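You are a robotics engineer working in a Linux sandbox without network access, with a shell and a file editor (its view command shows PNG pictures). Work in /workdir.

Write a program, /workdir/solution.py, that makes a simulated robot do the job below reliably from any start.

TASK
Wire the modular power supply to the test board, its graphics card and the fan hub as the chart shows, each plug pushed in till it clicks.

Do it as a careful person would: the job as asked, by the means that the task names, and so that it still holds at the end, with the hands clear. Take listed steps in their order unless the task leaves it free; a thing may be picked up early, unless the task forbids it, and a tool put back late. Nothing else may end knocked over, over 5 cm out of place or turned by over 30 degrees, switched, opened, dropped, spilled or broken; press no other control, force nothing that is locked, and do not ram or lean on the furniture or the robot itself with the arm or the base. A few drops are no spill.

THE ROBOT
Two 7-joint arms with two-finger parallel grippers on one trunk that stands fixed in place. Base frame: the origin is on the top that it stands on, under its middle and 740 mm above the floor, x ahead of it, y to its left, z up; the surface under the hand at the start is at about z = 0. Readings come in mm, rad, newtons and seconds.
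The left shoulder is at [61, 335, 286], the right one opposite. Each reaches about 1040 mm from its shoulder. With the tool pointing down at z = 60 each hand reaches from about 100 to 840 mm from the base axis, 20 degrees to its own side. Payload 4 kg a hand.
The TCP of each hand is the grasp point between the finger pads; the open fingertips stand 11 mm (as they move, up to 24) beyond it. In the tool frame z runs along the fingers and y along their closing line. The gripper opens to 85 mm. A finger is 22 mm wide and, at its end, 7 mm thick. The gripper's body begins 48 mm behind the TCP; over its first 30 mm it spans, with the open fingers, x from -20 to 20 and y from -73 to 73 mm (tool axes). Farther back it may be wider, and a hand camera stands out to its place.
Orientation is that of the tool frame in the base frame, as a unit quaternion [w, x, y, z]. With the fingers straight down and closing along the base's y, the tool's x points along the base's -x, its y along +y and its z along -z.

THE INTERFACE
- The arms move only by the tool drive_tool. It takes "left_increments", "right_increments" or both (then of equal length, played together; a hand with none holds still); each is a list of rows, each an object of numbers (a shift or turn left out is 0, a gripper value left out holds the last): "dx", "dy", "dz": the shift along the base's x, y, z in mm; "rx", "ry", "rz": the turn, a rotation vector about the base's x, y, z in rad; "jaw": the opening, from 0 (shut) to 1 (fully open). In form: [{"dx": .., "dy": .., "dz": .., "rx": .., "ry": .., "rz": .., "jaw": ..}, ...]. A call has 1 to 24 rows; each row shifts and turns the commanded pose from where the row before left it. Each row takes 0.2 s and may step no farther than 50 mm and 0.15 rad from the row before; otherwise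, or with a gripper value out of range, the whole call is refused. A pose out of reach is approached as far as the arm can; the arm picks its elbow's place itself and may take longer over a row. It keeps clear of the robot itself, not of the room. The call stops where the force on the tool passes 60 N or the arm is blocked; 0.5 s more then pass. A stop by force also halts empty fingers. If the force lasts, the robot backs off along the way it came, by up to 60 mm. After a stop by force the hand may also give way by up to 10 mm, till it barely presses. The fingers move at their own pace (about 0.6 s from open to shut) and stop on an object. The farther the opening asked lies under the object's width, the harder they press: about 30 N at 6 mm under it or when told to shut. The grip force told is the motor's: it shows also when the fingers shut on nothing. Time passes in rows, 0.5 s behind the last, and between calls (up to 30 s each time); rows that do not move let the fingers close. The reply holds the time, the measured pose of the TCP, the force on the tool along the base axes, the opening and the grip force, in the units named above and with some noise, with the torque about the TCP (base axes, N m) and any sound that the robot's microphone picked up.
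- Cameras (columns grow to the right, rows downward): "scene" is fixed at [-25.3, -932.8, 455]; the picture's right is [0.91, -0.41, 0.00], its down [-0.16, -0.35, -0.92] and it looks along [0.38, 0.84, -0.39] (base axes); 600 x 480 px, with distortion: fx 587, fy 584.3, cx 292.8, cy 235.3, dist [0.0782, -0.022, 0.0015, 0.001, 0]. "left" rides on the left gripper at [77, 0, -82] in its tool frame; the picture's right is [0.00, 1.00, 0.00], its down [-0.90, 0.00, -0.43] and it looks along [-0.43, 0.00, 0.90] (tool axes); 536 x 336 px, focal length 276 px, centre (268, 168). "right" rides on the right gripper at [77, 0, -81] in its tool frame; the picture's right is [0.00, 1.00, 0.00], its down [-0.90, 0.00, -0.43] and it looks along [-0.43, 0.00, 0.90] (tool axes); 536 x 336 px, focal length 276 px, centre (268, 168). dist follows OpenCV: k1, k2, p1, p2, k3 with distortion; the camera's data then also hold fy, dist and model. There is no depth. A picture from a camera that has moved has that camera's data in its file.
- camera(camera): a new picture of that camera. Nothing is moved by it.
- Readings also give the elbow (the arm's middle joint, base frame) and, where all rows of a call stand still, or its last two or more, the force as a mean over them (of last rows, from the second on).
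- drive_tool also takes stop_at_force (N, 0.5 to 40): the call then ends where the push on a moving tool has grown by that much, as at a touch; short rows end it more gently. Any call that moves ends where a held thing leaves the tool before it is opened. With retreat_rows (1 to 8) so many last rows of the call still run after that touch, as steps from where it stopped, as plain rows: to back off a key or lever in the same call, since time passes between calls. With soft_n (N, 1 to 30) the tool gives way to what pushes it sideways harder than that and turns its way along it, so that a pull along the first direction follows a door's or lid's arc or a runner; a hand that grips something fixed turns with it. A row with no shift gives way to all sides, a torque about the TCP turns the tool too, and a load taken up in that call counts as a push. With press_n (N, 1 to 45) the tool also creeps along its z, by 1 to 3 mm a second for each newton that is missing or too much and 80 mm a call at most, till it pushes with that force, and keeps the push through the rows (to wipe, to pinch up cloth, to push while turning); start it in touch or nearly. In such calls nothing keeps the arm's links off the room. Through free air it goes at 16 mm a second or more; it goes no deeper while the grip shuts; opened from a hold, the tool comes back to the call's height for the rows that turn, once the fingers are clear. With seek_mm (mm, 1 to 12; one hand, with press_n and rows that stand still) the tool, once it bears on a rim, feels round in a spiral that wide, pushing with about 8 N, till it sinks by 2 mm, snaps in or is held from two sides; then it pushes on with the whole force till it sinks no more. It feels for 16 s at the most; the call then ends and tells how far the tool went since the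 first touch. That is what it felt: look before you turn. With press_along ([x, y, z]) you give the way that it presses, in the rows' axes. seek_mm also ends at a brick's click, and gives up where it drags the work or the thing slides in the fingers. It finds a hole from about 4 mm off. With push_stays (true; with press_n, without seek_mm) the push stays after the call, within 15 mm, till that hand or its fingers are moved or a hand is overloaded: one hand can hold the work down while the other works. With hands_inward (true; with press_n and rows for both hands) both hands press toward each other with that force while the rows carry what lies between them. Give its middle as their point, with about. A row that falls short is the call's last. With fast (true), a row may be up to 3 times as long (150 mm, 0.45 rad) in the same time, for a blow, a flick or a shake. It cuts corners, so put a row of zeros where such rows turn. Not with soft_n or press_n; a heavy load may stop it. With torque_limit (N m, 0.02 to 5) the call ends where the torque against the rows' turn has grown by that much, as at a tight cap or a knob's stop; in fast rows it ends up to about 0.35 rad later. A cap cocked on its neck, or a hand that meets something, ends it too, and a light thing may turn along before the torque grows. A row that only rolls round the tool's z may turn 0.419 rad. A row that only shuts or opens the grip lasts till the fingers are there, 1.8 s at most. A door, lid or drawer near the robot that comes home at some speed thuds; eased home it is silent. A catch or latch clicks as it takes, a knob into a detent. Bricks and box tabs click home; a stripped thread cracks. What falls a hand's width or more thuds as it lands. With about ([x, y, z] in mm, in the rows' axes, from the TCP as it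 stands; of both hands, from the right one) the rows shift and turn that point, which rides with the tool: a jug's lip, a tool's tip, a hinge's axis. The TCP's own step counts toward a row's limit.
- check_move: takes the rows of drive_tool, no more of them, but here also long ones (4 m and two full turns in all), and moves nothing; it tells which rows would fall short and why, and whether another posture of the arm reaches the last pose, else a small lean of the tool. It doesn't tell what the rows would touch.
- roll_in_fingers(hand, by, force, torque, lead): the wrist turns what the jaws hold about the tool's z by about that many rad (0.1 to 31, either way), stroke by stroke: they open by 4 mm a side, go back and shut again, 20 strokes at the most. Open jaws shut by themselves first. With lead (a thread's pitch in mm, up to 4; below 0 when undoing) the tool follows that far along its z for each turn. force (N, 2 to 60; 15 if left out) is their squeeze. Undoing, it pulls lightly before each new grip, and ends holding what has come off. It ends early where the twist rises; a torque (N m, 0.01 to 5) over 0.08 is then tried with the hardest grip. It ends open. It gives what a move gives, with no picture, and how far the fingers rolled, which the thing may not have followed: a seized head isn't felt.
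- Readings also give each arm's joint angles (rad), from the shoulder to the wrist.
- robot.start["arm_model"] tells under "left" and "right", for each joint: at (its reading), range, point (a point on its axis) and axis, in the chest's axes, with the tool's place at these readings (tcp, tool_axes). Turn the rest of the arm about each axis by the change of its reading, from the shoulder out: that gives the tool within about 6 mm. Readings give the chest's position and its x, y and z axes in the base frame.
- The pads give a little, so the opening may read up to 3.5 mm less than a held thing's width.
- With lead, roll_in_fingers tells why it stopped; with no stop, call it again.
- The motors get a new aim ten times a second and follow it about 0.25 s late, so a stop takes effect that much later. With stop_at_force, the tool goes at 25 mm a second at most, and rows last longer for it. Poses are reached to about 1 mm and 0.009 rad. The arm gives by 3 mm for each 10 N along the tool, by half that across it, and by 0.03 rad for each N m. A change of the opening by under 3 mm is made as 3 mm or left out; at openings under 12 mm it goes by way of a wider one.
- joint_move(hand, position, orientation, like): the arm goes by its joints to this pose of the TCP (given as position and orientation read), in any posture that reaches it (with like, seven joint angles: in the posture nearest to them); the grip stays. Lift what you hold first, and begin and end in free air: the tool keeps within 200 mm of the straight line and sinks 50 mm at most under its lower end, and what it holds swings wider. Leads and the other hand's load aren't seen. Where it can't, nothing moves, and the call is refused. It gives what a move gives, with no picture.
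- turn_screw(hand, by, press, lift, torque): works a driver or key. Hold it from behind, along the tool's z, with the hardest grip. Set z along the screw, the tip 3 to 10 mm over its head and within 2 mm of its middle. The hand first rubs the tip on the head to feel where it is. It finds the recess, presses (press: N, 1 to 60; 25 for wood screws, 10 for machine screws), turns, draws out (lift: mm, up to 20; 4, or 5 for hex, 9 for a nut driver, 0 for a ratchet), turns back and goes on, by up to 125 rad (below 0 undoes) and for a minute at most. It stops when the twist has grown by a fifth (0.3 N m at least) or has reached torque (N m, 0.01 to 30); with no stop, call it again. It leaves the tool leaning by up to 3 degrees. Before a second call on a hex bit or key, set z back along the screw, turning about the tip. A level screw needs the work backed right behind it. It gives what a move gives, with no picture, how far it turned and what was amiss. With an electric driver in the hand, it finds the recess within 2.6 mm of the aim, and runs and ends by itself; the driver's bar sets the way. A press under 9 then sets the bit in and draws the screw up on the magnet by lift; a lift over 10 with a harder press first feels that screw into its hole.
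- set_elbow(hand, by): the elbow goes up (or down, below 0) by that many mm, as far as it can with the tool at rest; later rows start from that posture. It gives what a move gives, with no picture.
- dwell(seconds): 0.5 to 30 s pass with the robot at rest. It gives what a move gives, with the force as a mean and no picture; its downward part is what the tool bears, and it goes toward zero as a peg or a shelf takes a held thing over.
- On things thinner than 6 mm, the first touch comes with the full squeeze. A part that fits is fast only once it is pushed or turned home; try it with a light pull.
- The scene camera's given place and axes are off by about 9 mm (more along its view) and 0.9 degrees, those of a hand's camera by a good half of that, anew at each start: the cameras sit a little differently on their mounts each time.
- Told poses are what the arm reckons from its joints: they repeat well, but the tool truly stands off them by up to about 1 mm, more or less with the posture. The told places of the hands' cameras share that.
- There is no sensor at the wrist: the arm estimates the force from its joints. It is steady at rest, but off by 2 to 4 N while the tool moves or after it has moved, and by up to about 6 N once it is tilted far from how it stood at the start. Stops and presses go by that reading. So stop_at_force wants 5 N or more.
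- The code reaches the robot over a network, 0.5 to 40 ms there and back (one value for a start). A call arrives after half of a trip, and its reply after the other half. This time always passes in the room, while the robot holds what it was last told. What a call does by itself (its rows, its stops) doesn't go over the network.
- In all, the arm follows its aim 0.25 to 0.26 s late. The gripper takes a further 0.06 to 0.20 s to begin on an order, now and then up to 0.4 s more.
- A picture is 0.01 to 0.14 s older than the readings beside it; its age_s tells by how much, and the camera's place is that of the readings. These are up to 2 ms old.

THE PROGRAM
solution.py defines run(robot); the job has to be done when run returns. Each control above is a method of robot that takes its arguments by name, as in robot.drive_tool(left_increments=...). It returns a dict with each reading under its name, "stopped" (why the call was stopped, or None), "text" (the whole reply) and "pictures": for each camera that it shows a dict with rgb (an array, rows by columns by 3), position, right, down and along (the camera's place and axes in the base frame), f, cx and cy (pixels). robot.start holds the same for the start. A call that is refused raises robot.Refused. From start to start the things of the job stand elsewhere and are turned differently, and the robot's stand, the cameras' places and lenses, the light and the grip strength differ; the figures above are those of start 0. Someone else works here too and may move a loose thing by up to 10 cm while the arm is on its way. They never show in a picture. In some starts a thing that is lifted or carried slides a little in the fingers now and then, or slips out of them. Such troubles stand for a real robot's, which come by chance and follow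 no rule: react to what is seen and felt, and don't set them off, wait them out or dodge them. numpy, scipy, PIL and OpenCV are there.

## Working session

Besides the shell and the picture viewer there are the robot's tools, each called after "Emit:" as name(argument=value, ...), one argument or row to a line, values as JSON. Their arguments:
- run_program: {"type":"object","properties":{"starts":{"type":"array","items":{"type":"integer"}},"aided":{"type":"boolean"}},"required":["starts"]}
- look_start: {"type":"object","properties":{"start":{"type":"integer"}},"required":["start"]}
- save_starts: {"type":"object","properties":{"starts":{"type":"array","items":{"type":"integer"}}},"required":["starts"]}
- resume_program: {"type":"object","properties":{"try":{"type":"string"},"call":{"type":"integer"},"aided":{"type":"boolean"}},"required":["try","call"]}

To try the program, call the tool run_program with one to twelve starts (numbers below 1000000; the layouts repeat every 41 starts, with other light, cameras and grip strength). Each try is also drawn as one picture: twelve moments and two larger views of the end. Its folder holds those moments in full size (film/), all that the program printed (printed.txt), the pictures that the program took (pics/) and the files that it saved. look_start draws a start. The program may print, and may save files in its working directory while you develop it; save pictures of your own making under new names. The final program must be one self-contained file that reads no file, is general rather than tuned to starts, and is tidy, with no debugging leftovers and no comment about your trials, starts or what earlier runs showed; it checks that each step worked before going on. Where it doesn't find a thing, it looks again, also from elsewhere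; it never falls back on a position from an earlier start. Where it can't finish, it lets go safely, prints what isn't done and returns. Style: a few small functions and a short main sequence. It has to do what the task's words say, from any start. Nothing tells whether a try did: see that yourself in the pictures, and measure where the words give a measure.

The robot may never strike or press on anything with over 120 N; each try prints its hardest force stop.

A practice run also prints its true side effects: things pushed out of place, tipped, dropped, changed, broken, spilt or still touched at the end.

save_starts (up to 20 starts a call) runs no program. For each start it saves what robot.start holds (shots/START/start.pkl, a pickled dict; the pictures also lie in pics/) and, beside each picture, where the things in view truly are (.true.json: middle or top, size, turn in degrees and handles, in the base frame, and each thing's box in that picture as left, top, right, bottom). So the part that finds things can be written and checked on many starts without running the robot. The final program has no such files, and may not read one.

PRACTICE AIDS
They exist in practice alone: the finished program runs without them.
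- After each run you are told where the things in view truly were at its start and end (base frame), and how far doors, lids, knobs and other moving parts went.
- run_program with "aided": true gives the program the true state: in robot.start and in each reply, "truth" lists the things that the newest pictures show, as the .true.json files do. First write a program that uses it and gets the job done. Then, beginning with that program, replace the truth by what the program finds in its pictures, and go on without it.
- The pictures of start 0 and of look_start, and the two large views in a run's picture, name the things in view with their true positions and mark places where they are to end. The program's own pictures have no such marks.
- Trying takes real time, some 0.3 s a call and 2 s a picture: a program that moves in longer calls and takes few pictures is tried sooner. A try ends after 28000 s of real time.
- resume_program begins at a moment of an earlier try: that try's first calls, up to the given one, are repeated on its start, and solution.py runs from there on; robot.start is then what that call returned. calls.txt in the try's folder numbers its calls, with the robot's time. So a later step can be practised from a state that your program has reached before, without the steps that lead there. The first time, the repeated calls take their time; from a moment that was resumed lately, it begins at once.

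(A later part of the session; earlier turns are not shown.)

```bash
cd /workdir; cat p6_plugs.py p7_plan.py
```

```text
# ---------------------------------------------------------------- finding plugs

PLUGS = {colour: Shape(plug_parts(colour), 2 if colour != 'black' else 2.5) for colour in WIDTH}
CORNERS = {colour: [p for part in plug_parts(colour) for p in itertools.product(*zip(part.low, part.high))] for colour in WIDTH}
HEART = np.array([-3., 0, 1])


def spots(cell, colour, views, low, high, step):
    """The points between two corners at which the views agree best on a lump of a plug's colour."""
    def votes(what, blur):
        evidence, seen = np.array([view.glance(what, points, blur) for view in views]).transpose(1, 0, 2)
        return ((evidence + 1) * seen).sum(0) / np.maximum(seen.sum(0), 2)
    points = np.mgrid[tuple(slice(a, b, step) for a, b in zip(low, high))].reshape(3, -1).T.astype(float)
    points = points[votes(colour, 4.5) > 0.65 + 0.003 * points[:, 2]]
    points, found = points[cell.clearance(points) > 1], []
    worth = votes(colour, 4.5) - 0.3 * votes(colour, 10 + WIDTH[colour] / 2) - 0.004 * points[:, 2]
    if colour == 'white':  # So much else is white that its yellow lead must show beside it.
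        worth += 2 * np.minimum(votes(STRANDS[colour], 14), 0.5)
    while len(points) and len(found) < 8:
        near = norm(points - points[worth.argmax()], axis=1) < 14 + WIDTH[colour] / 2
        found.append(points[near & (worth > worth.max() - 0.2)].mean(0))
        points, worth = points[~near], worth[~near]
    return found


def fit_plug(colour, views, spot):
    """The pose of the plug at a spot, however it lies. One that seems to hover just over the table is set down on it."""
    shape, n = PLUGS[colour], 1500
    axes = np.concatenate([Rot.random(n // 2, random).as_matrix(), turn('ZYX', *(random.normal(size=(3, n // 2)) * [[500], [10], [20]]))])
    seeds = pose(spot + random.normal(size=(n, 3)) * 2, axes) @ pose(-HEART)
    height = lambda poses: apply(poses, CORNERS[colour])[..., 2].min(-1)
    sunk = lambda poses: 4 * np.minimum(height(poses) + 0.5, 0) ** 2
    spread = [1, 1, 1, 4, 4, 2 + 30 / WIDTH[colour]]
    best = fit(shape, views, seeds, spread, fading(2.2, 10), sunk, most=40, keep=4)[0][0]
    flips = [nudge(np.array([0, 0, 0, roll, 0, 0.]), np.zeros(3)) @ pose([-3.5 * (end > 0), 0, 0], turn('z', end)) for roll in (0, 90, 180, 270) for end in (0, 180)]
    P = fit(shape, views, best @ flips, spread, fading(1.2, 14), sunk, keep=8)[0][0]
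    sight = np.mean([view.camera[:3, 3] for view in views], 0) - P[:3, 3]
    return P, pose(-sight / sight[2] * height(P) * (height(P) < 3)) @ P


def plugs_near(arm, colour, spot, most, strict):
    """Looks closely at a spot and at the plugs around it. Returns their poses and the views."""
    views, aims, found = [], [], []
    for _ in range(3):
        aims.append(spot)
        views.append(arm.look(spot, 165, (-0.3, 0.3 * arm.side, 1)))
        views.append(arm.look(spot, 165, UP, views[-1:]))
        points = spots(arm.cell, colour, views, np.maximum(aims[0] - [90, 90, 40], [70, -1e3, 4]), aims[0] + [90, 90, 30], 3)[:most + 1]
        spot = next((point for point in points[:most] if norm(aims - point, axis=1).min() > 35), None)
        if spot is None:
            break
    for point in points:
        seen, P = fit_plug(colour, views, point)
        edges, colours = quality(PLUGS[colour], views, seen)
        note('plug', colour, P, round(seen[2, 3] - P[2, 3], 1), round(edges, 2), round(colours, 2))  # dbg
        if edges * (colours + 0.3) > strict and all(norm(change(P, other)[0]) > 12 for other in found):
            found.append(P)
            if len(found) == most:
                break
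    return found, views


def find_plugs(cell, job):
    """Searches for the lead's loose plugs, where it is expected first and then over the whole table."""
    job.views, visited = [], [(0, 0, 0)]
    for middle in (job.near, job.near + random.normal(size=3) * [60, 60, 0], (300, -330, 0), (300, 330, 0), (330, 0, 0)):
        arm = cell.take_turn(middle)
        with suppress(Trouble):
            job.views = job.views[-4:] + [arm.look(np.array(middle), 370, (0, 0.3 * side, 1)) for side in (arm.side, -arm.side)]
            fresh = [spot for spot in spots(cell, job.colour, job.views, (90, -650, 6), (640, 650, 130), 5) if norm(visited - spot, axis=1).min() > 50
                     and (job.anchor is None or norm(spot - job.anchor[:3, 3]) < LEAD[job.colour])]
            for spot in fresh[:2]:
                note('spot', job.colour, pose(spot))  # dbg
                visited.append(spot)
                found, views = plugs_near(cell.take_turn(spot), job.colour, spot, 2 if job.anchor is None else 1, 0.19 * 0.75 ** job.vain_searches)
                if found:
                    return found, views
    job.vain_searches += 1
    raise Trouble(f'no loose {job.colour} plug was found')


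def refit(colour, views, P, doubt):
    """The pose of a plug that is expected at P, give or take `doubt`. A single view must make a strong case for a large change."""
    def search(doubt):
        seeds = P @ nudge(random.normal(size=(800, 6)) * doubt * np.linspace(0, 2, 800)[:, None], HEART)
        poses, worths = fit(PLUGS[colour], views, seeds, np.minimum(doubt, [1, 1, 1, 4, 4, 3]), fading(max(1, doubt[2] / 3), 14), straying(P, doubt, views), most=10)
        return poses[0], worths[0]
    (close, worth), (far, more) = search(np.minimum(doubt, [0.6, 0.6, 0.6, 1.5, 1.5, 1.5])), search(np.array(doubt))
    found = far if more > worth + 18 * (len(views) == 1) else close
    note('refit', colour, found, six(inv(P) @ found), round(worth), round(more), np.round(quality(PLUGS[colour], views, found), 2))  # dbg
    return found


def trace(cell, colour, views, P):
    """Points 10 mm apart along a lead, from the back of its plug on."""
    bends, n = np.zeros((12, 3)), 1000
    for spread in (0.15, 0.12, 0.1, 0.08, 0.06, 0.04, 0.03):
        tried = bends + random.normal(size=(n, 12, 3)) * spread * random.random((n, 1, 1))
        points = apply(P, [-13., 0, 0]) + 10 * np.cumsum(unit(np.cumsum(tried, 1) - P[:3, 0]), 1)
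        evidence, seen = np.array([view.glance(STRANDS[colour], points.reshape(-1, 3), 15 * spread + 1) for view in views]).transpose(1, 0, 2)
        worth = ((evidence + 0.6) * seen).sum(0).reshape(n, -1) - 10 * (tried ** 2).sum(2) + 0.3 * np.minimum(cell.clearance(points) - 2, 0)
        bends = tried[(best := np.argsort(-worth.sum(1)))[:15]].mean(0)
    borne_out = ((evidence + 0.65) * seen).sum(0).reshape(n, -1)[best[0]] > 0
    return points[best[0]][:np.argmin([*(borne_out[1:] | borne_out[:-1]), False]) + 1]


def plug_in_socket(job, views):
    """The pose of a plug that is seen in the job's socket, by the lead that comes out of it; else None."""
    near = straying(job.socket @ ahead(-4), [2.5, 0.7, 0.7, 1.5, 3, 1.5])
    penalty = lambda poses: near(poses) + 10 * np.maximum((inv(job.socket) @ poses)[..., 0, 3], 0) ** 2
    P = fit(PLUGS[job.colour], views, [job.socket @ ahead(x) for x in np.arange(-8, 0, 0.5)], [1, 0.7, 0.7, 1, 2, 1], fading(0.6, 8), penalty, most=4)[0][0]
    evidence, seen = np.array([view.glance(STRANDS[job.colour], apply(P, np.mgrid[-44:-28:2, -2:3:2, 0:1].reshape(3, -1).T), 1.5) for view in views]).transpose(1, 0, 2)
    sign = np.where(seen, evidence, -0.7).mean() + 2 * quality(PLUGS[job.colour], views, P)[0]
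    print('  in socket?', round(float(sign), 2), six(inv(job.socket) @ P))  # dbg
    return P if sign > -0.2 else None


# ---------------------------------------------------------------- choosing grips and ways

PLAY = 7
HALF_TURN = pose(axes=turn('z', 180))


def leaning(lean, roll=0):
    """A tool that points down at a plug's latch, leant towards its lead and rolled about it."""
    return pose(axes=turn('XYX', roll, -lean, 180))


def finger_points(width):
    """Points on the fingers, both shut on that width and open around it."""
    pad = [(x, y, z) for x in (-11, -5.5, 0, 5.5, 11) for y in (0.5, PLAY + 7) for z in (0, 7, 16, 27)]
    link = [(x * side, PLAY + y, z) for side in (-1, 1) for x, y, z in ((8, 15, 9), (8, 15, 22), (14, 22, 38), (14, 0, 38), (14, 24, 52))]
    return np.array([(x, side * (width / 2 + y), tip(width) - z) for x, y, z in pad + link for side in (-1, 1)])


def grip_table(colour, kind):
    """Tool poses in a plug's frame that hold it by the sides of its body, by the sides of its nose, or flat by its nose and latch."""
    half, nose, stiff = WIDTH[colour] / 2, NOSE[colour], colour == 'black'
    (rear, fore), high, width, frame = {'body': ((-13, 0), 5, 2 * half, pose()), 'nose': ((2, 9.5), nose, 2 * half - 2.8, pose()),
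                                         'flat': ((2, 8), 3.5, nose + 8.6, pose([0, 0, 4.3 - nose / 2], turn('x', 90)))}[kind]
    face = np.mgrid[rear + 0.25:fore:0.5, 0:1, -high + 0.25:high:0.5].reshape(3, -1).T
    spared, table = np.mgrid[-28:2.1, 0:1, -high - 1:high + 1.1].reshape(3, -1).T, []
    for lean, aside, deep in itertools.product(range(-180, 180, 10), np.arange(-10.5, 11, 1.5), range(10)):
        G = ahead((rear + fore) / 2) @ leaning(lean) @ pose([aside, 0, deep - tip(width)])
        under = lambda points, rim: ((np.abs((local := apply(inv(G), points))[:, 0]) < 11 - rim) & (local[:, 2] < tip(width) - rim)).sum() / 4
        area = under(face, 0.6)
        if area > 15 and (kind == 'body' or not under(spared, 0)):
            weak = (40 + 30 * stiff) / np.sqrt(area) + abs(aside) / 20 + 12 * stiff * max(0, 1 - abs(lean - 90) / 35)
            front = apply(G, [(x, 0, tip(width)) for x in span(11)])[:, 0].max()
            table.append(Record(pose=frame @ G, width=width, kind=kind, lean=lean, weak=weak, front=front))
    return table


GRIPS = {(colour, kind): grip_table(colour, kind) for colour in WIDTH for kind in ('body', 'nose', 'flat')}


def lead_grips(colour, P, lead, k):
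    """Grips on the k-th point of the lead of a plug at P."""
    way, width = unit(lead[k - 1] - lead[k + 1]), WIRE[colour]
    side = unit(np.cross(UP, way))
    frame = inv(P) @ pose(lead[k], np.c_[way, side, np.cross(way, side)])
    return [Record(pose=frame @ leaning(lean, roll) @ pose([0, 0, deep - tip(width)]), width=width, kind='lead', lean=lean, weak=10 + k / 2 + 16 / deep + abs(roll) / 20)
            for lean in range(-45, 46, 15) for roll in (-40, -20, 0, 20, 40) for deep in (2, 4, 7, 11)]


def grip_costs(cell, grips, P, margin=0.4):
    """How badly each grip points or crowds the things around a plug at P."""
    tools, costs = P @ np.array([grip.pose for grip in grips]), np.full(len(grips), float(BLOCKED))
    some = tools[:, 2, 2] < margin / 20 - 0.32
    fingers = apply(tools[some], finger_points(grips[0].width))
    gaps = cell.clearance(fingers).min(1)
    costs[some] = crowding(gaps - margin, 4) / 3 + BLOCKED * (gaps < margin) + 3 * (1 + tools[some, 2, 2])
    if grips[0].kind == 'lead':
        costs[some] += 3 * crowding(cell.clearance(fingers, table=False).min(1), 12)
    return costs


def blinds(grip):
    """Whether the hand's camera, with this grip, cannot see both the plug's nose and the socket before it."""
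    x, _, z = apply(grip, [77., 0, -82])
    return not 22 < abs(np.degrees(np.arctan2(-x, z)) % 360 - 90) < 85


def best_grips(cell, grips, *poses):
    """For each lean the grip that does best at all these poses of the plug, with the camera on either side."""
    costs, best = sum(grip_costs(cell, grips, P) for P in poses) + [grip.weak for grip in grips], {}
    for k in np.argsort(costs)[:(costs < BLOCKED).sum()]:
        best.setdefault(grips[k].lean, k)
    return [Record(**{**vars(grips[k]), 'pose': G, 'cost': costs[k] + 7 * (grips[k].kind == 'body' and blinds(G))})
            for k in list(best.values())[:10] for G in (grips[k].pose, grips[k].pose @ HALF_TURN)]


def rolled(P, offset, play):
    """The poses that jaws can roll a plug into by at most `play` degrees, if they meet its sides or, with an offset of 90 degrees, its faces."""
    roll = (np.degrees(np.arctan2(P[2, 1], P[2, 2])) + offset + 90) % 180 - 90
    if abs(P[2, 0]) > 0.85:
        return [P]
    return [P @ pose(axes=turn('x', jaws - roll)) for jaws in 3 * np.unique(np.round(np.clip([-18, 0, 18, roll * (abs(roll) > 18)], roll - play, roll + play) / 3)) if abs(jaws) < 62]


def route(cell, start, goal):
    """Plug poses from a start to a goal, over the things and the leads between them."""
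    for height in range(min(55 + 20 * len(cell.seated), 135), 220, 25):
        a, b = (raised(P, max(0, height - P[2, 3])) for P in (start, goal))
        if cell.clearance(np.linspace(a[:3, 3], b[:3, 3], 20)).min() > 30:
            break
    return np.array([P for P, after in ((a, start), (b, goal)) if P[2, 3] > after[2, 3] + 5] + [goal])


def approach(cell, P, socket):
    return np.array([P, *route(cell, P, socket @ ahead(-32)), socket])


def strain(job, poses):
    """A cost for plug poses that would pull at the lead's other end, given that the lead needs room to bend."""
    if job.anchor is None:
        return np.zeros(len(poses))
    bend = 7.5 * WIRE[job.colour]
    return crowding(LEAD[job.colour] + 10 - 2 * bend - norm(apply(poses, [-bend, 0, 0]) - apply(job.anchor, [-bend, 0, 0]), axis=-1), 70)


def poised(tool, gap):
    """Where a hand comes from to take something that lies: partly from behind and mostly from above."""
    return pose(gap * unit([0, 0, 2.] - tool[:3, 2])) @ tool


def hands_apart(grip, takes):
    """The gaps between a hand with this grip on a plug and the other hand with each of those."""
    tools = inv(grip.pose) @ np.array([take.pose for take in takes])
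    balls, fingers = apply(tools, HAND_BALLS[:, :3]), apply(tools, finger_points(takes[0].width))
    gaps = norm(balls[:, :, None] - HAND_BALLS[:, :3], axis=-1) - HAND_BALLS[:, 3:] - HAND_BALLS[:, 3]
    return np.min([gaps.min((1, 2)) / 2, *(parts_gap(fingers, hand_parts(grip.width + play)).min(1) for play in (0, 2 * PLAY))], 0)


def socket_grips(cell, job):
    """The grips that suit the job's socket, each with the effort that it takes either arm to bring it there.

    Some stay far back on the plug, to leave room for another hand. The stiff black lead gives way towards the latch's far side only."""
    grips = [grip for grip in GRIPS[job.colour, 'body'] if job.colour != 'black' or grip.lean <= 90]
    takes = {take.pose.tobytes(): take for limit in (30, -2, -5) for take in best_grips(cell, [grip for grip in grips if grip.front < limit], job.socket)}
    way = approach(cell, job.socket @ ahead(-32), job.socket)[-3:]
    for take in takes.values():
        take.efforts = {arm: arm.plan(way @ take.pose, None, [arm.other.rest])[0] for arm in cell.arms}
    return list(takes.values())


def take_costs(job, taker, grip):
    """What it costs an arm to take a plug that is held by this grip with each of the grips that suit the socket."""
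    gaps = hands_apart(grip, job.takes)
    costs = [take.cost + take.efforts[taker] / (1 + (take.efforts[taker] < BLOCKED)) for take in job.takes]
    return costs + crowding(gaps - 1.5, 4) / 2 + BLOCKED * ((gaps < 1.5) | (grip.kind in ('body', 'lead')))


def standoff(tool):
    """Where a hand waits before it takes a plug from the other one."""
    return tool @ pose([22, 0, -60])


def plan_direct(job, arm, grip, P, q):
    """The cost of taking the held plug from P straight into the socket."""
    cost = grip_costs(arm.cell, [grip], job.socket @ ahead(-3), -3)[0]
    if grip.kind != 'body' or cost >= BLOCKED:
        return BLOCKED
    return cost + arm.plan(between(*approach(arm.cell, P, job.socket) @ grip.pose), q, [arm.other.rest])[0]


def plan_handover(job, giver, grip, P, q, tries=20):
    """The best place and grip for the other hand to take the plug over and bring it to the socket."""
    cell, taker, n = giver.cell, giver.other, 30000
    takes, best = take_costs(job, taker, grip), Record(cost=BLOCKED)
    if takes.min() >= BLOCKED:
        return best
    which = random.choice(np.flatnonzero(takes < BLOCKED), n)
    twists = Rot.from_rotvec(random.normal(size=(n, 3)) * random.uniform(0.3, 1.3, (n, 1))) * Rot.from_rotvec(random.random((n, 1)) * change(P, job.socket)[1])
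    places = pose((P[:3, 3] + job.socket[:3, 3]) / 2 * [1, 1, 0] + random.uniform([-160, -200, 90], [120, 200, 220], (n, 3)), twists.as_matrix() @ P[:3, :3])
    gives, tools = places @ grip.pose, places @ np.array([take.pose for take in job.takes])[which]
    detour = (angle(places, P) + angle(places, job.socket) - angle(P, job.socket)) * WIRE[job.colour]
    costs = (takes[which] + detour / 3 + BLOCKED * (detour > 24) + strain(job, places)
             + sum(norm(places[:, :3, 3] - T[:3, 3], axis=1) for T in (P, job.socket)) / 100 + 2 * angle(P, job.socket)
             + 8 * (np.maximum(gives[:, 2, 2] + 0.7, 0) + np.maximum(tools[:, 2, 2] + 0.7, 0) + np.abs(tools[:, 2, 1]) / 2) + 6 * (tools[:, 2, 0] < 0))
    wrists = [apply(T, [0, 0, -HAND]) for T in (gives, tools)]
    costs += crowding((wrists[1] - wrists[0])[:, 1] * taker.side, 250) + sum(arm.stretch(wrist) for arm, wrist in zip((giver, taker), wrists))
    few = np.argsort(costs)[:3000]
    costs[few] += crowding(cell.clearance(places[few, :3, 3]) - 45, 50)
    for k in few[np.argsort(costs[few] + giver.roughly(gives[few]) + taker.roughly(standoff(tools[few])))[:tries]]:
        cost, chain = giver.plan(between(P @ grip.pose, *route(cell, P, places[k]) @ grip.pose), q, [taker.rest])
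        if costs[k] + cost < best.cost:
            path = [standoff(tools[k]), tools[k]] + between(*approach(cell, places[k], job.socket) @ job.takes[which[k]].pose)
            more, postures = taker.plan(path, None, [chain[-1], chain[-1], giver.rest])
            if costs[k] + cost + more < best.cost:
                best = Record(cost=costs[k] + cost + more, place=places[k], tool=tools[k], posture=postures[0])
    return best


def choose_take(job, giver):
    """The grip with which the waiting hand can best take the plug, as it now sits in the other one, and bring it to the socket."""
    taker, P = giver.other, giver.plug
    costs = take_costs(job, taker, giver.grip) + [15 * angle(P @ take.pose, taker.tool) for take in job.takes]
    for k in np.argsort(costs)[:min(8, (costs < BLOCKED).sum())]:
        there, onward = between(taker.tool, P @ job.takes[k].pose), between(*approach(giver.cell, P, job.socket) @ job.takes[k].pose)
        if taker.plan(there + onward, taker.joints, [giver.joints] * len(there) + [giver.rest])[0] < BLOCKED:
            return job.takes[k]
    raise Trouble('the plug has turned in the fingers')


def clutter(views, points):
    """The share of points that something loose lies on."""
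    evidence, seen = np.array([view.glance('wire', points.reshape(-1, 3), 0) for view in views]).transpose(1, 0, 2)
    return np.clip(np.where(seen, evidence, 0.3).min(0), 0, 1).reshape(points.shape[:-1]).mean(-1)


def holds(cell, job, plug, views):
    """The ways to hold a plug: what the grip is for, the plug's pose once it is held, and the grips."""
    for P in rolled(plug, 90, 30):
        yield 'handover', P, best_grips(cell, GRIPS[job.colour, 'flat'], P)
    for P in rolled(plug, 0, 75 * NOSE[job.colour] / WIDTH[job.colour] * (job.colour != 'black')):
        yield 'socket', P, best_grips(cell, GRIPS[job.colour, 'body'], P, job.socket)
        yield 'handover', P, best_grips(cell, GRIPS[job.colour, 'nose'], P)
        yield 'table', P, best_grips(cell, GRIPS[job.colour, 'body'], P)[:6]
    lead = trace(cell, job.colour, views, plug)
    for k in range(1, len(lead) - 1):
        yield 'table', plug, best_grips(cell, lead_grips(job.colour, plug, lead, k), plug)[:8]


def pick_options(cell, job, plug, views):
    """The grips on a plug that either arm can reach, with their costs."""
    for use, P, grips in holds(cell, job, plug, views):
        onward = approach(cell, P, job.socket) if use == 'socket' else np.array([P, raised(P, 80)])
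        for grip, arm in itertools.product(grips, cell.arms):
            tool = P @ grip.pose
            later = take_costs(job, arm.other, grip).min() if use == 'handover' else 0
            if later + arm.roughly(tool[None])[0] < BLOCKED:
                effort, chain = arm.plan([poised(tool, 60), tool] + between(*onward @ grip.pose), None, [arm.other.rest])
                landing = [(x, side * (grip.width / 2 + y), tip(grip.width)) for x in (-10, -5, 0, 5, 10) for y in (4, 9, 14) for side in (-1, 1)]
                cost = (grip.cost + 40 * clutter(views, apply(tool, landing)) + norm(change(plug, job.socket)[0]) / 8 + 25 * angle(P, plug)
                        + (use == 'socket') * (20 + WIDTH[job.colour] / 2) * abs(P[2, 0] - job.socket[2, 0])
                        + sum(3 + 10 * (angle(T, tool) < 0.15) + 6 * (norm(change(T, tool)[0]) < 15) for kind, T in job.tried if kind == grip.kind))
                if effort < BLOCKED:
                    yield Record(use=use, cost=cost, effort=effort, later=later, arm=arm, grip=grip, plug=plug, held=P, postures=chain)


def plan_pick(cell, job, plugs, views):
    """Which plug to take, with which hand, grip and posture."""
    options, best = [option for plug in plugs for option in pick_options(cell, job, plug, views)], Record(total=np.inf)
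    options.sort(key=lambda option: option.cost + option.effort + option.later)
    for (use, extra), arm in itertools.product((('socket', 0), ('handover', 0), ('table', 85)), cell.arms):
        for option in [option for option in options if option.use == use and option.arm is arm][:5]:
            if option.cost + option.later + extra < best.total:
                start = (job, arm, option.grip, option.held, option.postures[1])
                onward = 10 * (arm.side * job.home[1] < 0) if use == 'table' else plan_direct(*start) if use == 'socket' else plan_handover(*start).cost
                option.total = option.cost + option.effort / 2 + extra + onward
                print('  option', use, arm.name, option.grip.kind, option.grip.lean, option.grip.pose[:3, 0].round(1), round(option.grip.pose[0, 3]), round(option.cost, 1), round(option.effort, 1), round(option.total, 1))  # dbg
                best = min(best, option, key=lambda option: option.total)
    if not options:
        raise Trouble(f'no hand can get at the {job.colour} plug')
    return best


def retake_costs(job, cell, places):
    """A rough cost of taking a plug from each place again, even if it comes to lie a little turned.

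    For an upright socket it is taken by its nose, and best by the arm that its latch is to face."""
    level = pose(places[:, :3, 3] * [1, 1, 0] + [0, 0, 5.3], turn('z', np.degrees(np.arctan2(places[:, 1, 0], places[:, 0, 0]))))
    roomiest, upright = level[cell.clearance(level[:, :3, 3], table=False).argmax()], job.socket[2, 0] < -0.5
    grips = best_grips(cell, GRIPS[job.colour, 'nose'], roomiest) if upright else best_grips(cell, GRIPS[job.colour, 'body'], roomiest, job.socket)
    costs = [np.full(len(level), 70)]
    for grip in grips[:12]:
        turned = [level @ pose(axes=turn('z', yaw)) for yaw in (0, -8, 12)]
        fingers = [grip_costs(cell, [grip] * len(P), P) for P in turned]
        for arm in cell.arms:
            exact, *others = [arm.roughly(P @ grip.pose) + cost for P, cost in zip(turned, fingers)]
            onward = 40 * max(0, -arm.side * job.socket[1, 2]) if upright else arm.roughly((job.socket @ grip.pose)[None])
            costs.append(exact + np.minimum(others, 30).sum(0) / 3 + onward + grip.cost / 2)
    return np.min(costs, 0) + 2 * angle(level, job.socket)


def plan_lay_down(job, arm):
    """Tool poses that bring the held plug to a free place on the table, where it is easy to take again.

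    A stiff lead lets it lie only where it points away from the hinge, the point at which the lead bends."""
    cell, P, n = arm.cell, arm.plug, 30000
    tilts = random.uniform([0, -20, -180], [360, 50, 180], (n, 3)) * np.c_[np.ones(n), np.repeat(random.random((n, 1)) < 0.5, 2, 1)]
    places = pose(random.uniform(np.clip(P[:3, 3] - 280, [130, -540, 0], [600, 540, 0]), np.clip(P[:3, 3] + 280, [130, -540, 0], [600, 540, 0]), (n, 3)), turn('ZYX', *tilts.T))
    places[:, 2, 3] += 2 - apply(places, np.r_[CORNERS[job.colour], apply(arm.grip.pose, finger_points(arm.grip.width))])[..., 2].min(1)
    costs = (angle(places, P) * (WIRE[job.colour] / 6) ** 2 + norm(places[:, :3, 3] - job.home, axis=1) / 60 + 2 * strain(job, places) + 10 * norm(places[:, 2, :3] - UP, axis=1)
             + 10 * np.maximum((places @ arm.grip.pose)[:, 2, 2] + 0.7, 0) + 4 * crowding(cell.clearance(places[:, :3, 3], table=False) - 30, 50))
    sway = (places[:, :3, 3] - job.hinge) * [1, 1, 0]
    costs += (WIRE[job.colour] / 6) ** 4 * (norm(places[:, :3, 0] - unit(sway), axis=1) + np.maximum(1 - norm(sway, axis=1) / 90, 0))
    places, costs = places[np.argsort(costs)[:1200]], np.sort(costs)[:1200]
    around = places[:, None, :3, 3] * [1, 1, 0] + np.mgrid[-45:46:15, -45:46:15, 3:4].reshape(3, -1).T
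    costs += 50 * clutter(job.views, around) + arm.roughly(raised(places @ arm.grip.pose, 40)) + retake_costs(job, cell, places) / (1 + (job.colour != 'black'))
    ways = [np.array([*route(cell, P, raised(places[k], 15)), places[k]]) @ arm.grip.pose for k in np.argsort(costs)[:12]]
    efforts = [arm.plan(between(arm.tool, *way), arm.joints)[0] for way in ways]
    return ways[np.argmin(np.sort(costs)[:12] + efforts)]
```

```bash
cd /workdir; cat p8_act.py; cat dbg.py
```

```text
# ---------------------------------------------------------------- handling plugs

WIRING = (('black', 'power supply'), ('black', 'test board'), ('blue', 'power supply'), ('blue', 'fan hub'),
          ('white', 'test board'), ('white', 'power supply'), ('red', 'test board'), ('red', 'power supply'))
ATTEMPTS = 8
SQUARE, ASKEW = np.array([[2.5, 0.7, 2.5, 1.5, 8, 1.5], [2.5, 1, 2.5, 8, 8, 8]])
HOPS = [(0, 0), (0, 1.8), (0, -1.8), (0, 3.6), (0, -3.6)] + [(y, z) for z in (0, 1.8, -1.8) for y in (2, -2)] + [(0, 5.4), (0, -5.4)]


def depth(job, P):
    """How far a plug's nose reaches past the socket's rim."""
    return (inv(job.socket) @ P)[0, 3] + 9.5


def at_socket(job, P):
    return norm(change(P, job.socket)[0]) < 22 and angle(P, job.socket) < 0.7


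def close_on(arm, grip, plug, held):
    """Shuts the jaws on a plug or its lead. They bring it to the pose `held`, unless they catch it by its edges."""
    extra = arm.jaws(grip.width - 12) - grip.width
    if not -4 - 3 * (grip.kind == 'flat') < extra < 4.5:
        arm.jaws(grip.width + 2 * PLAY)
        raise Trouble('the jaws missed the plug')
    doubt = ASKEW if extra > 0.9 else SQUARE
    arm.grip = Record(pose=inv(plug if doubt is ASKEW else held) @ arm.tool, width=arm.width, kind=grip.kind, doubt=doubt)


def release(arm):
    arm.jaws(arm.grip.width + 2 * PLAY)
    arm.grip = None


def check_hold(arm):
    if arm.width < max(arm.grip.width - 4.5, 1):
        raise Trouble('the plug slipped out of the fingers')


def gauge(job, arm, views, wider=1):
    """Corrects the grip by how the plug is seen to sit in the fingers."""
    check_hold(arm)
    arm.grip.pose = inv(refit(job.colour, views, arm.plug, wider * arm.grip.doubt)) @ arm.tool


def pick(cell, job, plugs, views):
    """Takes one of the plugs, off the table or out of the socket. Returns the arm that holds it."""
    choice = plan_pick(cell, job, plugs, views)
    arm, grip, job.near, job.hinge = choice.arm, choice.grip, choice.plug[:3, 3], apply(choice.plug, [-100, 0, 0])
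    print(' pick', choice.use, arm.name, grip.kind, grip.lean, round(grip.pose[0, 3]), six(choice.plug), round(choice.total))  # dbg
    job.tried.append((grip.kind, choice.held @ grip.pose))
    arm.other.retire()
    arm.jaws(grip.width + 2 * PLAY)
    arm.reach(poised(choice.held @ grip.pose, 60), choice.postures[0])
    arm.shift(poised(choice.held @ grip.pose, 25))
    seen = refit(job.colour, views := [arm.see()], choice.plug, [0.8, 0.8, 0.4, 2, 2, 2])
    if np.dot(quality(PLUGS[job.colour], views, seen), [4, 1]) < -0.05:
        raise Trouble('the plug is no longer there')
    plug, held = (pose(change(choice.plug, seen)[0]) @ P for P in (choice.plug, choice.held))
    arm.shift(poised(held @ grip.pose, 15))
    arm.ease(held @ grip.pose)
    close_on(arm, grip, plug, held)
    arm.shift(pose(-20 * job.socket[:3, 0] if at_socket(job, plug) else [0, 0, 25 + 25 * (grip.kind == 'lead')]) @ arm.tool, 10)
    check_hold(arm)
    return arm


def hand_over(job, giver):
    """Passes the plug to the other hand and returns that arm."""
    taker, plan = giver.other, plan_handover(job, giver, giver.grip, giver.plug, giver.joints, 150)
    if plan.cost >= BLOCKED:
        raise Trouble('the plug must be taken anew')
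    print(' handover', round(plan.cost), six(plan.place))  # dbg
    giver.follow(*route(giver.cell, giver.plug, plan.place) @ giver.grip.pose)
    check_hold(giver)
    taker.jaws(WIDTH[job.colour] + 3 * PLAY)
    taker.reach(standoff(plan.tool), plan.posture)
    for gap in (25, 12):
        gauge(job, giver, [giver.see(), taker.see()])
        take, P = choose_take(job, giver), giver.plug
        taker.shift(P @ take.pose @ back(gap))
    print('  take', take.lean, take.pose[:3, 0].round(1), round(take.front), hands_apart(giver.grip, [take]).round(1))  # dbg
    away = P @ ahead(12) @ giver.grip.pose @ back(20)
    taker.ease(P @ take.pose)
    close_on(taker, take, P, P)
    release(giver)
    giver.shift(away)
    giver.withdraw()
    giver.retire()
    check_hold(taker)
    return taker


def bring(job, arm):
    """Carries the held plug before its socket."""
    _, *way, last = approach(arm.cell, arm.plug, job.socket) @ arm.grip.pose
    arm.follow(*way, then=[last])


def line_up(job, arm, helped):
    """Measures how the held plug stands to the socket; if `helped`, also from the side with the other hand's camera."""
    socket, views = job.socket, [arm.see()]
    side = socket[:3, 1] * np.sign(socket[:3, 1] @ (arm.other.shoulder - socket[:3, 3]))
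    if helped:
        with suppress(Trouble):
            views.append(arm.other.look(apply(socket, [(-38, 0, 0), (-26, 0, 0), (-10, 0, 0), (-1, 0, 0)]), 185, side + 0.2 * socket[:3, 2] + [0, 0, 0.35]))
    sockets = [locate_socket(job, arm, view) for view in views]
    job.socket = sockets[0]
    print('  sockets', *[six(inv(arm.cell.socket(job)) @ T)[:3] for T in sockets])  # dbg
    gauge(job, arm, [view.among(arm.cell.known(), job.socket @ inv(T)) for view, T in zip(views, sockets)], 1 + helped / 2)
    note('ready', job.colour, arm.plug)  # dbg


def unload(arm, idle):
    """Gives way until the hand bears no more than `idle`."""
    for _ in range(8):
        if norm(arm.force - idle) < 4:
            break
        arm.drive([dict(zip(('dx', 'dy', 'dz'), (0.4 * (arm.force - idle)).tolist()))])


def clicked(job, arm):
    return arm.cell.heard('snap', job.since) > 0


def press(job, arm, forces, travel=8, **options):
    """Pushes towards the socket with one force after the other, until the click is heard or the hand has gone too far."""
    start = arm.tool
    for force in forces:
        if not clicked(job, arm) and norm(change(start, arm.tool)[0]) < travel:
            arm.drive([{}] * 7, press_n=force, press_along=job.socket[:3, 0].tolist(), **options)


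def aim(job, arm, deep, y=0, z=0):
    """The tool's pose that puts the plug's nose so deep into the socket, at an offset across it."""
    return job.socket @ pose([deep - 9.5, y, z]) @ arm.grip.pose


def back_off(job, arm, deep):
    """Draws the plug straight back till its nose is less deep than that. The arm first gives up the push that is in it."""
    for _ in range(3):
        if depth(job, arm.plug) > deep:
            arm.shift(pose((deep - 7 - depth(job, arm.plug)) * job.socket[:3, 0]) @ arm.tool)


def enter(job, arm):
    """Feels for the socket's rim, and then for its mouth at small offsets. Tells whether the plug's nose went in."""
    arm.shift(aim(job, arm, -9, 4.5))
    arm.shift(aim(job, arm, 8, 4.5), 1.5, 6)
    press(job, arm, [12])
    rim = depth(job, arm.plug)
    print(' rim', round(rim, 1))  # dbg
    for y, z in HOPS * int(abs(rim) < 8):
        check_hold(arm)
        if clicked(job, arm):
            break
        back_off(job, arm, rim - 1.5)
        for _ in range(2):
            arm.shift(aim(job, arm, rim - 2.5, y, z))
        press(job, arm, [12])
        print(' hop', y, z, round(depth(job, arm.plug) - rim, 1), (inv(job.socket) @ arm.plug)[1:3, 3].round(1))  # dbg
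        if 1.3 < depth(job, arm.plug) - rim < 7.5:
            press(job, arm, [20], soft_n=3)
            if depth(job, arm.plug) - rim > 3.3:
                return True
    return clicked(job, arm)


def is_caught(job, arm):
    """Whether the plug's nose sticks in the socket, so that the hand cannot follow a nudge to either side."""
    check_hold(arm)
    places = []
    for nudge_by in (4, -8, 4):
        arm.drive([dict(zip(('dx', 'dy', 'dz'), (nudge_by / 3 * job.socket[:3, 1]).tolist()))] * 3)
        places.append(arm.tool[:3, 3] @ job.socket[:3, 1])
    print(' caught', round(np.ptp(places), 1))  # dbg
    return np.ptp(places) < 4.2


def push_from_behind(job, arm):
    """Pushes a plug that sticks in its socket home, with the corners of the fingers against the middle of its back."""
    held, wide, rear = inv(job.socket) @ arm.tool, arm.grip.width, np.clip(depth(job, arm.plug), 3, 6) - 22.7
    width, lean = max(wide - 16, WIRE[job.colour] + 2), np.degrees(np.arctan2(held[0, 2], -held[2, 2]))
    tool = leaning(np.clip((lean + 90) % 360 - 90, 10, 170)) @ (HALF_TURN if held[1, 1] > 0 else pose())
    tool = pose([0, 0, 2 * np.sign(tool[2, 2])]) @ tool @ pose([-11 * np.sign(tool[0, 0]), 0, -tip(width)])
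    release(arm)
    arm.shift(job.socket @ ahead(rear - 8) @ tool)
    arm.jaws(width)
    idle = arm.force
    arm.shift(job.socket @ ahead(rear - 5) @ tool)
    arm.shift(job.socket @ ahead(-11) @ tool, 1.5, 6)
    d = [(inv(job.socket) @ arm.tool @ inv(tool))[0, 3] + 22.7]  # dbg
    press(job, arm, (20, 27, 33, 39, 45, 45), 14, soft_n=3)
    print(' wedge', np.round(d + [(inv(job.socket) @ arm.tool @ inv(tool))[0, 3] + 22.7], 1), arm.cell.heard('snap', job.since))  # dbg
    unload(arm, idle)
    arm.jaws(wide + 2 * PLAY)


def insert(job, arm):
    """Finds the socket's mouth with the held plug and pushes the plug in till it clicks."""
    job.since = len(arm.cell.sounds)
    for helped in (False, True, True):
        line_up(job, arm, helped)
        idle = arm.force
        if enter(job, arm):
            press(job, arm, (26, 31), 6, soft_n=3)
            print(' depth', round(depth(job, arm.plug), 1), clicked(job, arm))  # dbg
            unload(arm, idle)
            if clicked(job, arm) or is_caught(job, arm):
                break
        back_off(job, arm, -13)
        arm.shift(aim(job, arm, -20))
    else:
        raise Trouble('the plug did not find the socket')
    if clicked(job, arm):
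        release(arm)
    else:
        push_from_behind(job, arm)
    if not clicked(job, arm):
        raise Trouble('the plug did not click')


def lay_down(job, arm):
    job.near = arm.plug[:3, 3]
    check_hold(arm)
    if at_socket(job, arm.plug):
        back_off(job, arm, -13)
    *way, last = plan_lay_down(job, arm)
    arm.follow(*way)
    job.near = arm.plug[:3, 3]
    print(' laid', six(last @ inv(arm.grip.pose)))  # dbg
    arm.shift(last, 3, 8)


def free_hands(cell, job):
    """Lays down what the hands still hold and brings the arms to their waiting places, the idle one first."""
    for arm in sorted(cell.arms, key=lambda arm: (arm.grip is not None, -arm.width)):
        if arm.grip:
            with suppress(Trouble):
                lay_down(job, arm)
        for attempt in range(3):
            with suppress(Trouble):
                if arm.grip:
                    release(arm)
                if attempt or arm.room(apply(arm.tool, arm.fingers)).min() < 45 or arm.width < 10:
                    arm.jaws(max(arm.width, 25))
                    arm.withdraw()
                arm.retire()
                break


def connect(cell, job):
    """One attempt to put a plug of the job's lead into the job's socket."""
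    job.views = measure_fixture(cell, job)
    job.socket = cell.socket(job)
    job.anchor = next((T for (_, colour), (T, _) in cell.seated.items() if colour == job.colour), None)
    job.takes = socket_grips(cell, job)
    stuck, job.since = plug_in_socket(job, job.views) if job.since else None, 0
    if job.anchor is not None and job.attempts == 1:
        job.near = (job.home + job.anchor[:3, 3]) / 2 * [1, 1, 0]
    arm = pick(cell, job, *(find_plugs(cell, job) if stuck is None else ([stuck], job.views)))
    if plan_direct(job, arm, arm.grip, arm.plug, arm.joints) >= BLOCKED:
        arm = hand_over(job, arm)
    bring(job, arm)
    insert(job, arm)
    cell.seated[job.fixture, job.colour] = cell.socket(job), plug_parts(job.colour)
    if job.colour == 'black' and job.anchor is not None:
        cell.keep_out.append((cell.things['power supply'][0], BLACK_LOOP))
    print(f'ok {job.colour[:3]}-{job.fixture[0]}')  # dbg


def find_popped(cell, jobs, count):
    """After plugs were heard coming out, looks into the jobs' sockets in turn till they are found."""
    for job in jobs:
        if count and (seat := cell.seated.pop((job.fixture, job.colour), None)):
            with suppress(Trouble):
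                P = plug_in_socket(job, measure_fixture(cell, job))
                if P is None or depth(job, P) < 6:
                    print(f'the {job.colour} plug came out of the {job.fixture}')
                    count, job.near = count - 1, job.socket[:3, 3]
                    continue
            cell.seated[job.fixture, job.colour] = seat


def attempt(cell, job, jobs):
    since, job.attempts = len(cell.sounds), job.attempts + 1
    print(' JOB', job.colour, job.fixture, job.attempts - 1)  # dbg
    try:
        connect(cell, job)
    except Trouble as trouble:
        print(f'{job.colour} plug, {job.fixture}: {trouble}')
    free_hands(cell, job)
    find_popped(cell, sorted(jobs, key=lambda other: (other.colour != job.colour, other is not job, other.fixture != job.fixture)), cell.heard('pop', since))


def run(robot):
    cell, jobs = Cell(robot), []
    for colour, fixture in WIRING:
        home = np.array([330., 300 if colour in ('white', 'red') else -300, 0])
        jobs.append(Record(colour=colour, fixture=fixture, home=home, near=home, tried=[], attempts=0, vain_searches=0, since=0))
    undone = lambda: [job for job in jobs if (job.fixture, job.colour) not in cell.seated]
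    try:
        survey(cell)
        while job := next((job for job in undone() if job.attempts < ATTEMPTS), None):
            attempt(cell, job, jobs)
    except Trouble as trouble:
        print(trouble)
    for job in undone():
        print(f'Not done: the {job.colour} plug is not in the {job.fixture}.')

import re, pickle, time, traceback, warnings
warnings.filterwarnings('ignore')
class Logger:
    """development wrapper: logs each call, saves pictures with readings and truth"""
    def __init__(self, robot):
        self.r, self.start, self.Refused, self.last, self.n, self.k = robot, robot.start, robot.Refused, robot.start, 0, 0
        self.truth = robot.start.get('truth'); self.alltruth = {}; self.cell = None; self.notes = []
    def refresh(self, cam):
        self.camera(camera=cam); return ''
    def record(self, name, kw, r):
        slim = lambda r: r and {k: v for k, v in r.items() if k not in ('pictures', 'arm_model', 'truth')}
        with open('calls.pkl', 'ab') as f: pickle.dump((self.k, name, kw, slim(self.last), slim(r)), f)
    def state(self):
        c = self.cell
        return c and dict(things=dict(c.things), seated=dict(c.seated), keep_out=list(c.keep_out), lens={a.name: a.lens for a in c.arms}, tint={a.name: a.tint for a in c.arms}, rest={a.name: a.rest for a in c.arms}, grip={a.name: a.grip for a in c.arms}, call=self.k)
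    def __getattr__(self, name):
        def f(**kw):
            self.k += 1
            try:
                r = getattr(self.r, name)(**kw)
            except self.r.Refused as e:
                self.record(name, kw, None); print(f'    #{self.k} REFUSED', name, str(e)[:300]); raise
            if name != 'camera': self.record(name, kw, r)
            if name == 'camera':
                pickle.dump(dict(cam=kw['camera'], pic=r['pictures'][kw['camera']], reading={k: v for k, v in self.last.items() if k not in ('pictures', 'arm_model')}, truth=r.get('truth'), state=self.state()), open(f'snap_{self.n:03d}.pkl', 'wb'))
                self.truth = r.get('truth')
                for nm in {t['name'] for t in self.truth or []}: self.alltruth[nm] = [t for t in self.truth if t['name'] == nm]
                print(f'    #{self.k} snap {self.n} {kw["camera"]}'); self.n += 1
                return r
            self.last = r
            h = kw.get('hand') or ('left' if 'left_increments' in kw else 'right')
            opts = {k: (np.round(v, 2).tolist() if k == 'press_along' else v) for k, v in kw.items() if k not in ('hand', 'position', 'orientation', 'like') and not k.endswith('increments')}
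            extra = {k: v for k, v in r.items() if not k.startswith(('left', 'right', 'chest', 'stop', 'hardest')) and k not in ('t', 'text', 'pictures', 'truth')}
            if name == 'joint_move':
                print(f'    #{self.k} jm', h[0], r['t'], r[h + '_position'], 'e', round(float(norm(np.subtract(r[h + '_position'], kw['position']))), 1), 'q', np.round(r[h + '_joint angles'], 1).tolist(), 'dq', round(float(np.abs(np.subtract(r[h + '_joint angles'], kw['like'])).max()), 2), 'F', r[h + '_contact_force'], 'w', r[h + '_width'], (r['stopped'] or '')[:200], extra or '')
            else:
                print(f'    #{self.k} dr', h[0], r['t'], r[h + '_position'], 'F', r[h + '_contact_force'], 'T', r[h + '_ft_torque'], 'w', r[h + '_width'], r[h + '_gripper_force'], opts or '', (r['stopped'] or '')[:110], extra or '')
            return r
        return f

def six(T): return np.r_[T[:3, 3], np.degrees(Rot.from_matrix(T[:3, :3]).as_rotvec())].round(1)
np.set_printoptions(suppress=True, precision=2, linewidth=200, legacy='1.25')
def note(what, colour, P, *more):
    ts = [t for t in LOG.truth or [] if t['name'].startswith(colour) and 'plug' in t['name']]
    c = apply(P, [-8.8, 0, 1.8]); txt = ''
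    if ts:
        t = min(ts, key=lambda t: norm(c - t['centre']))
        txt = f"| truth-est {((t['centre'] - c) @ P[:3, :3]).round(1)} yaw {t['yaw'] + 90} tilt {t['tilt']} z {t['foot_top_z']}"
    ypr = Rot.from_matrix(P[:3, :3]).as_euler('ZYX', degrees=True).round().astype(int)
    print(' ', what, colour, P[:3, 3].round(1), ypr, *more, txt)
    LOG.notes.append((LOG.n - 1, what, colour, P)); pickle.dump(LOG.notes, open('notes.pkl', 'wb'))
_init = Cell.__init__
def _hook(self, robot):
    _init(self, robot); robot.cell = self
Cell.__init__ = _hook
def restore(robot, state):
    robot.start.setdefault('pictures', {}).update({n: dict(position=[0, 0, 0], right=[1, 0, 0], down=[0, 1, 0], along=[0, 0, 1]) for n in ('left', 'right')})
    cell = Cell(robot); cell.things, cell.seated, cell.keep_out = dict(state['things']), dict(state['seated']), list(state['keep_out'])
    for a in cell.arms:
        a.lens, a.tint, a.rest, a.grip = state['lens'][a.name], state['tint'][a.name], state.get('rest', {}).get(a.name, a.joints), state.get('grip', {}).get(a.name)
    return cell
_run = run
def run(robot):
    global LOG
    import sys
    out = sys.stdout
    sys.stdout = open('log.txt', 'w', buffering=1)
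    LOG = Logger(robot)
    try:
        _run(LOG)
    except Exception:
        print(traceback.format_exc())
    sys.stdout.close(); sys.stdout = out
    text = open('log.txt').read()
    print(text.count('\nok '), 'ok;', text.count("'pop"), 'pops;', '; '.join(re.sub(r'^(...)\w* plug, (.).*?: (the )?', r'\1-\2:', l)[:36] for l in text.split('\n') if l and not l.startswith((' ', 'ok', 'bench', 'Not')))[-300:])
```

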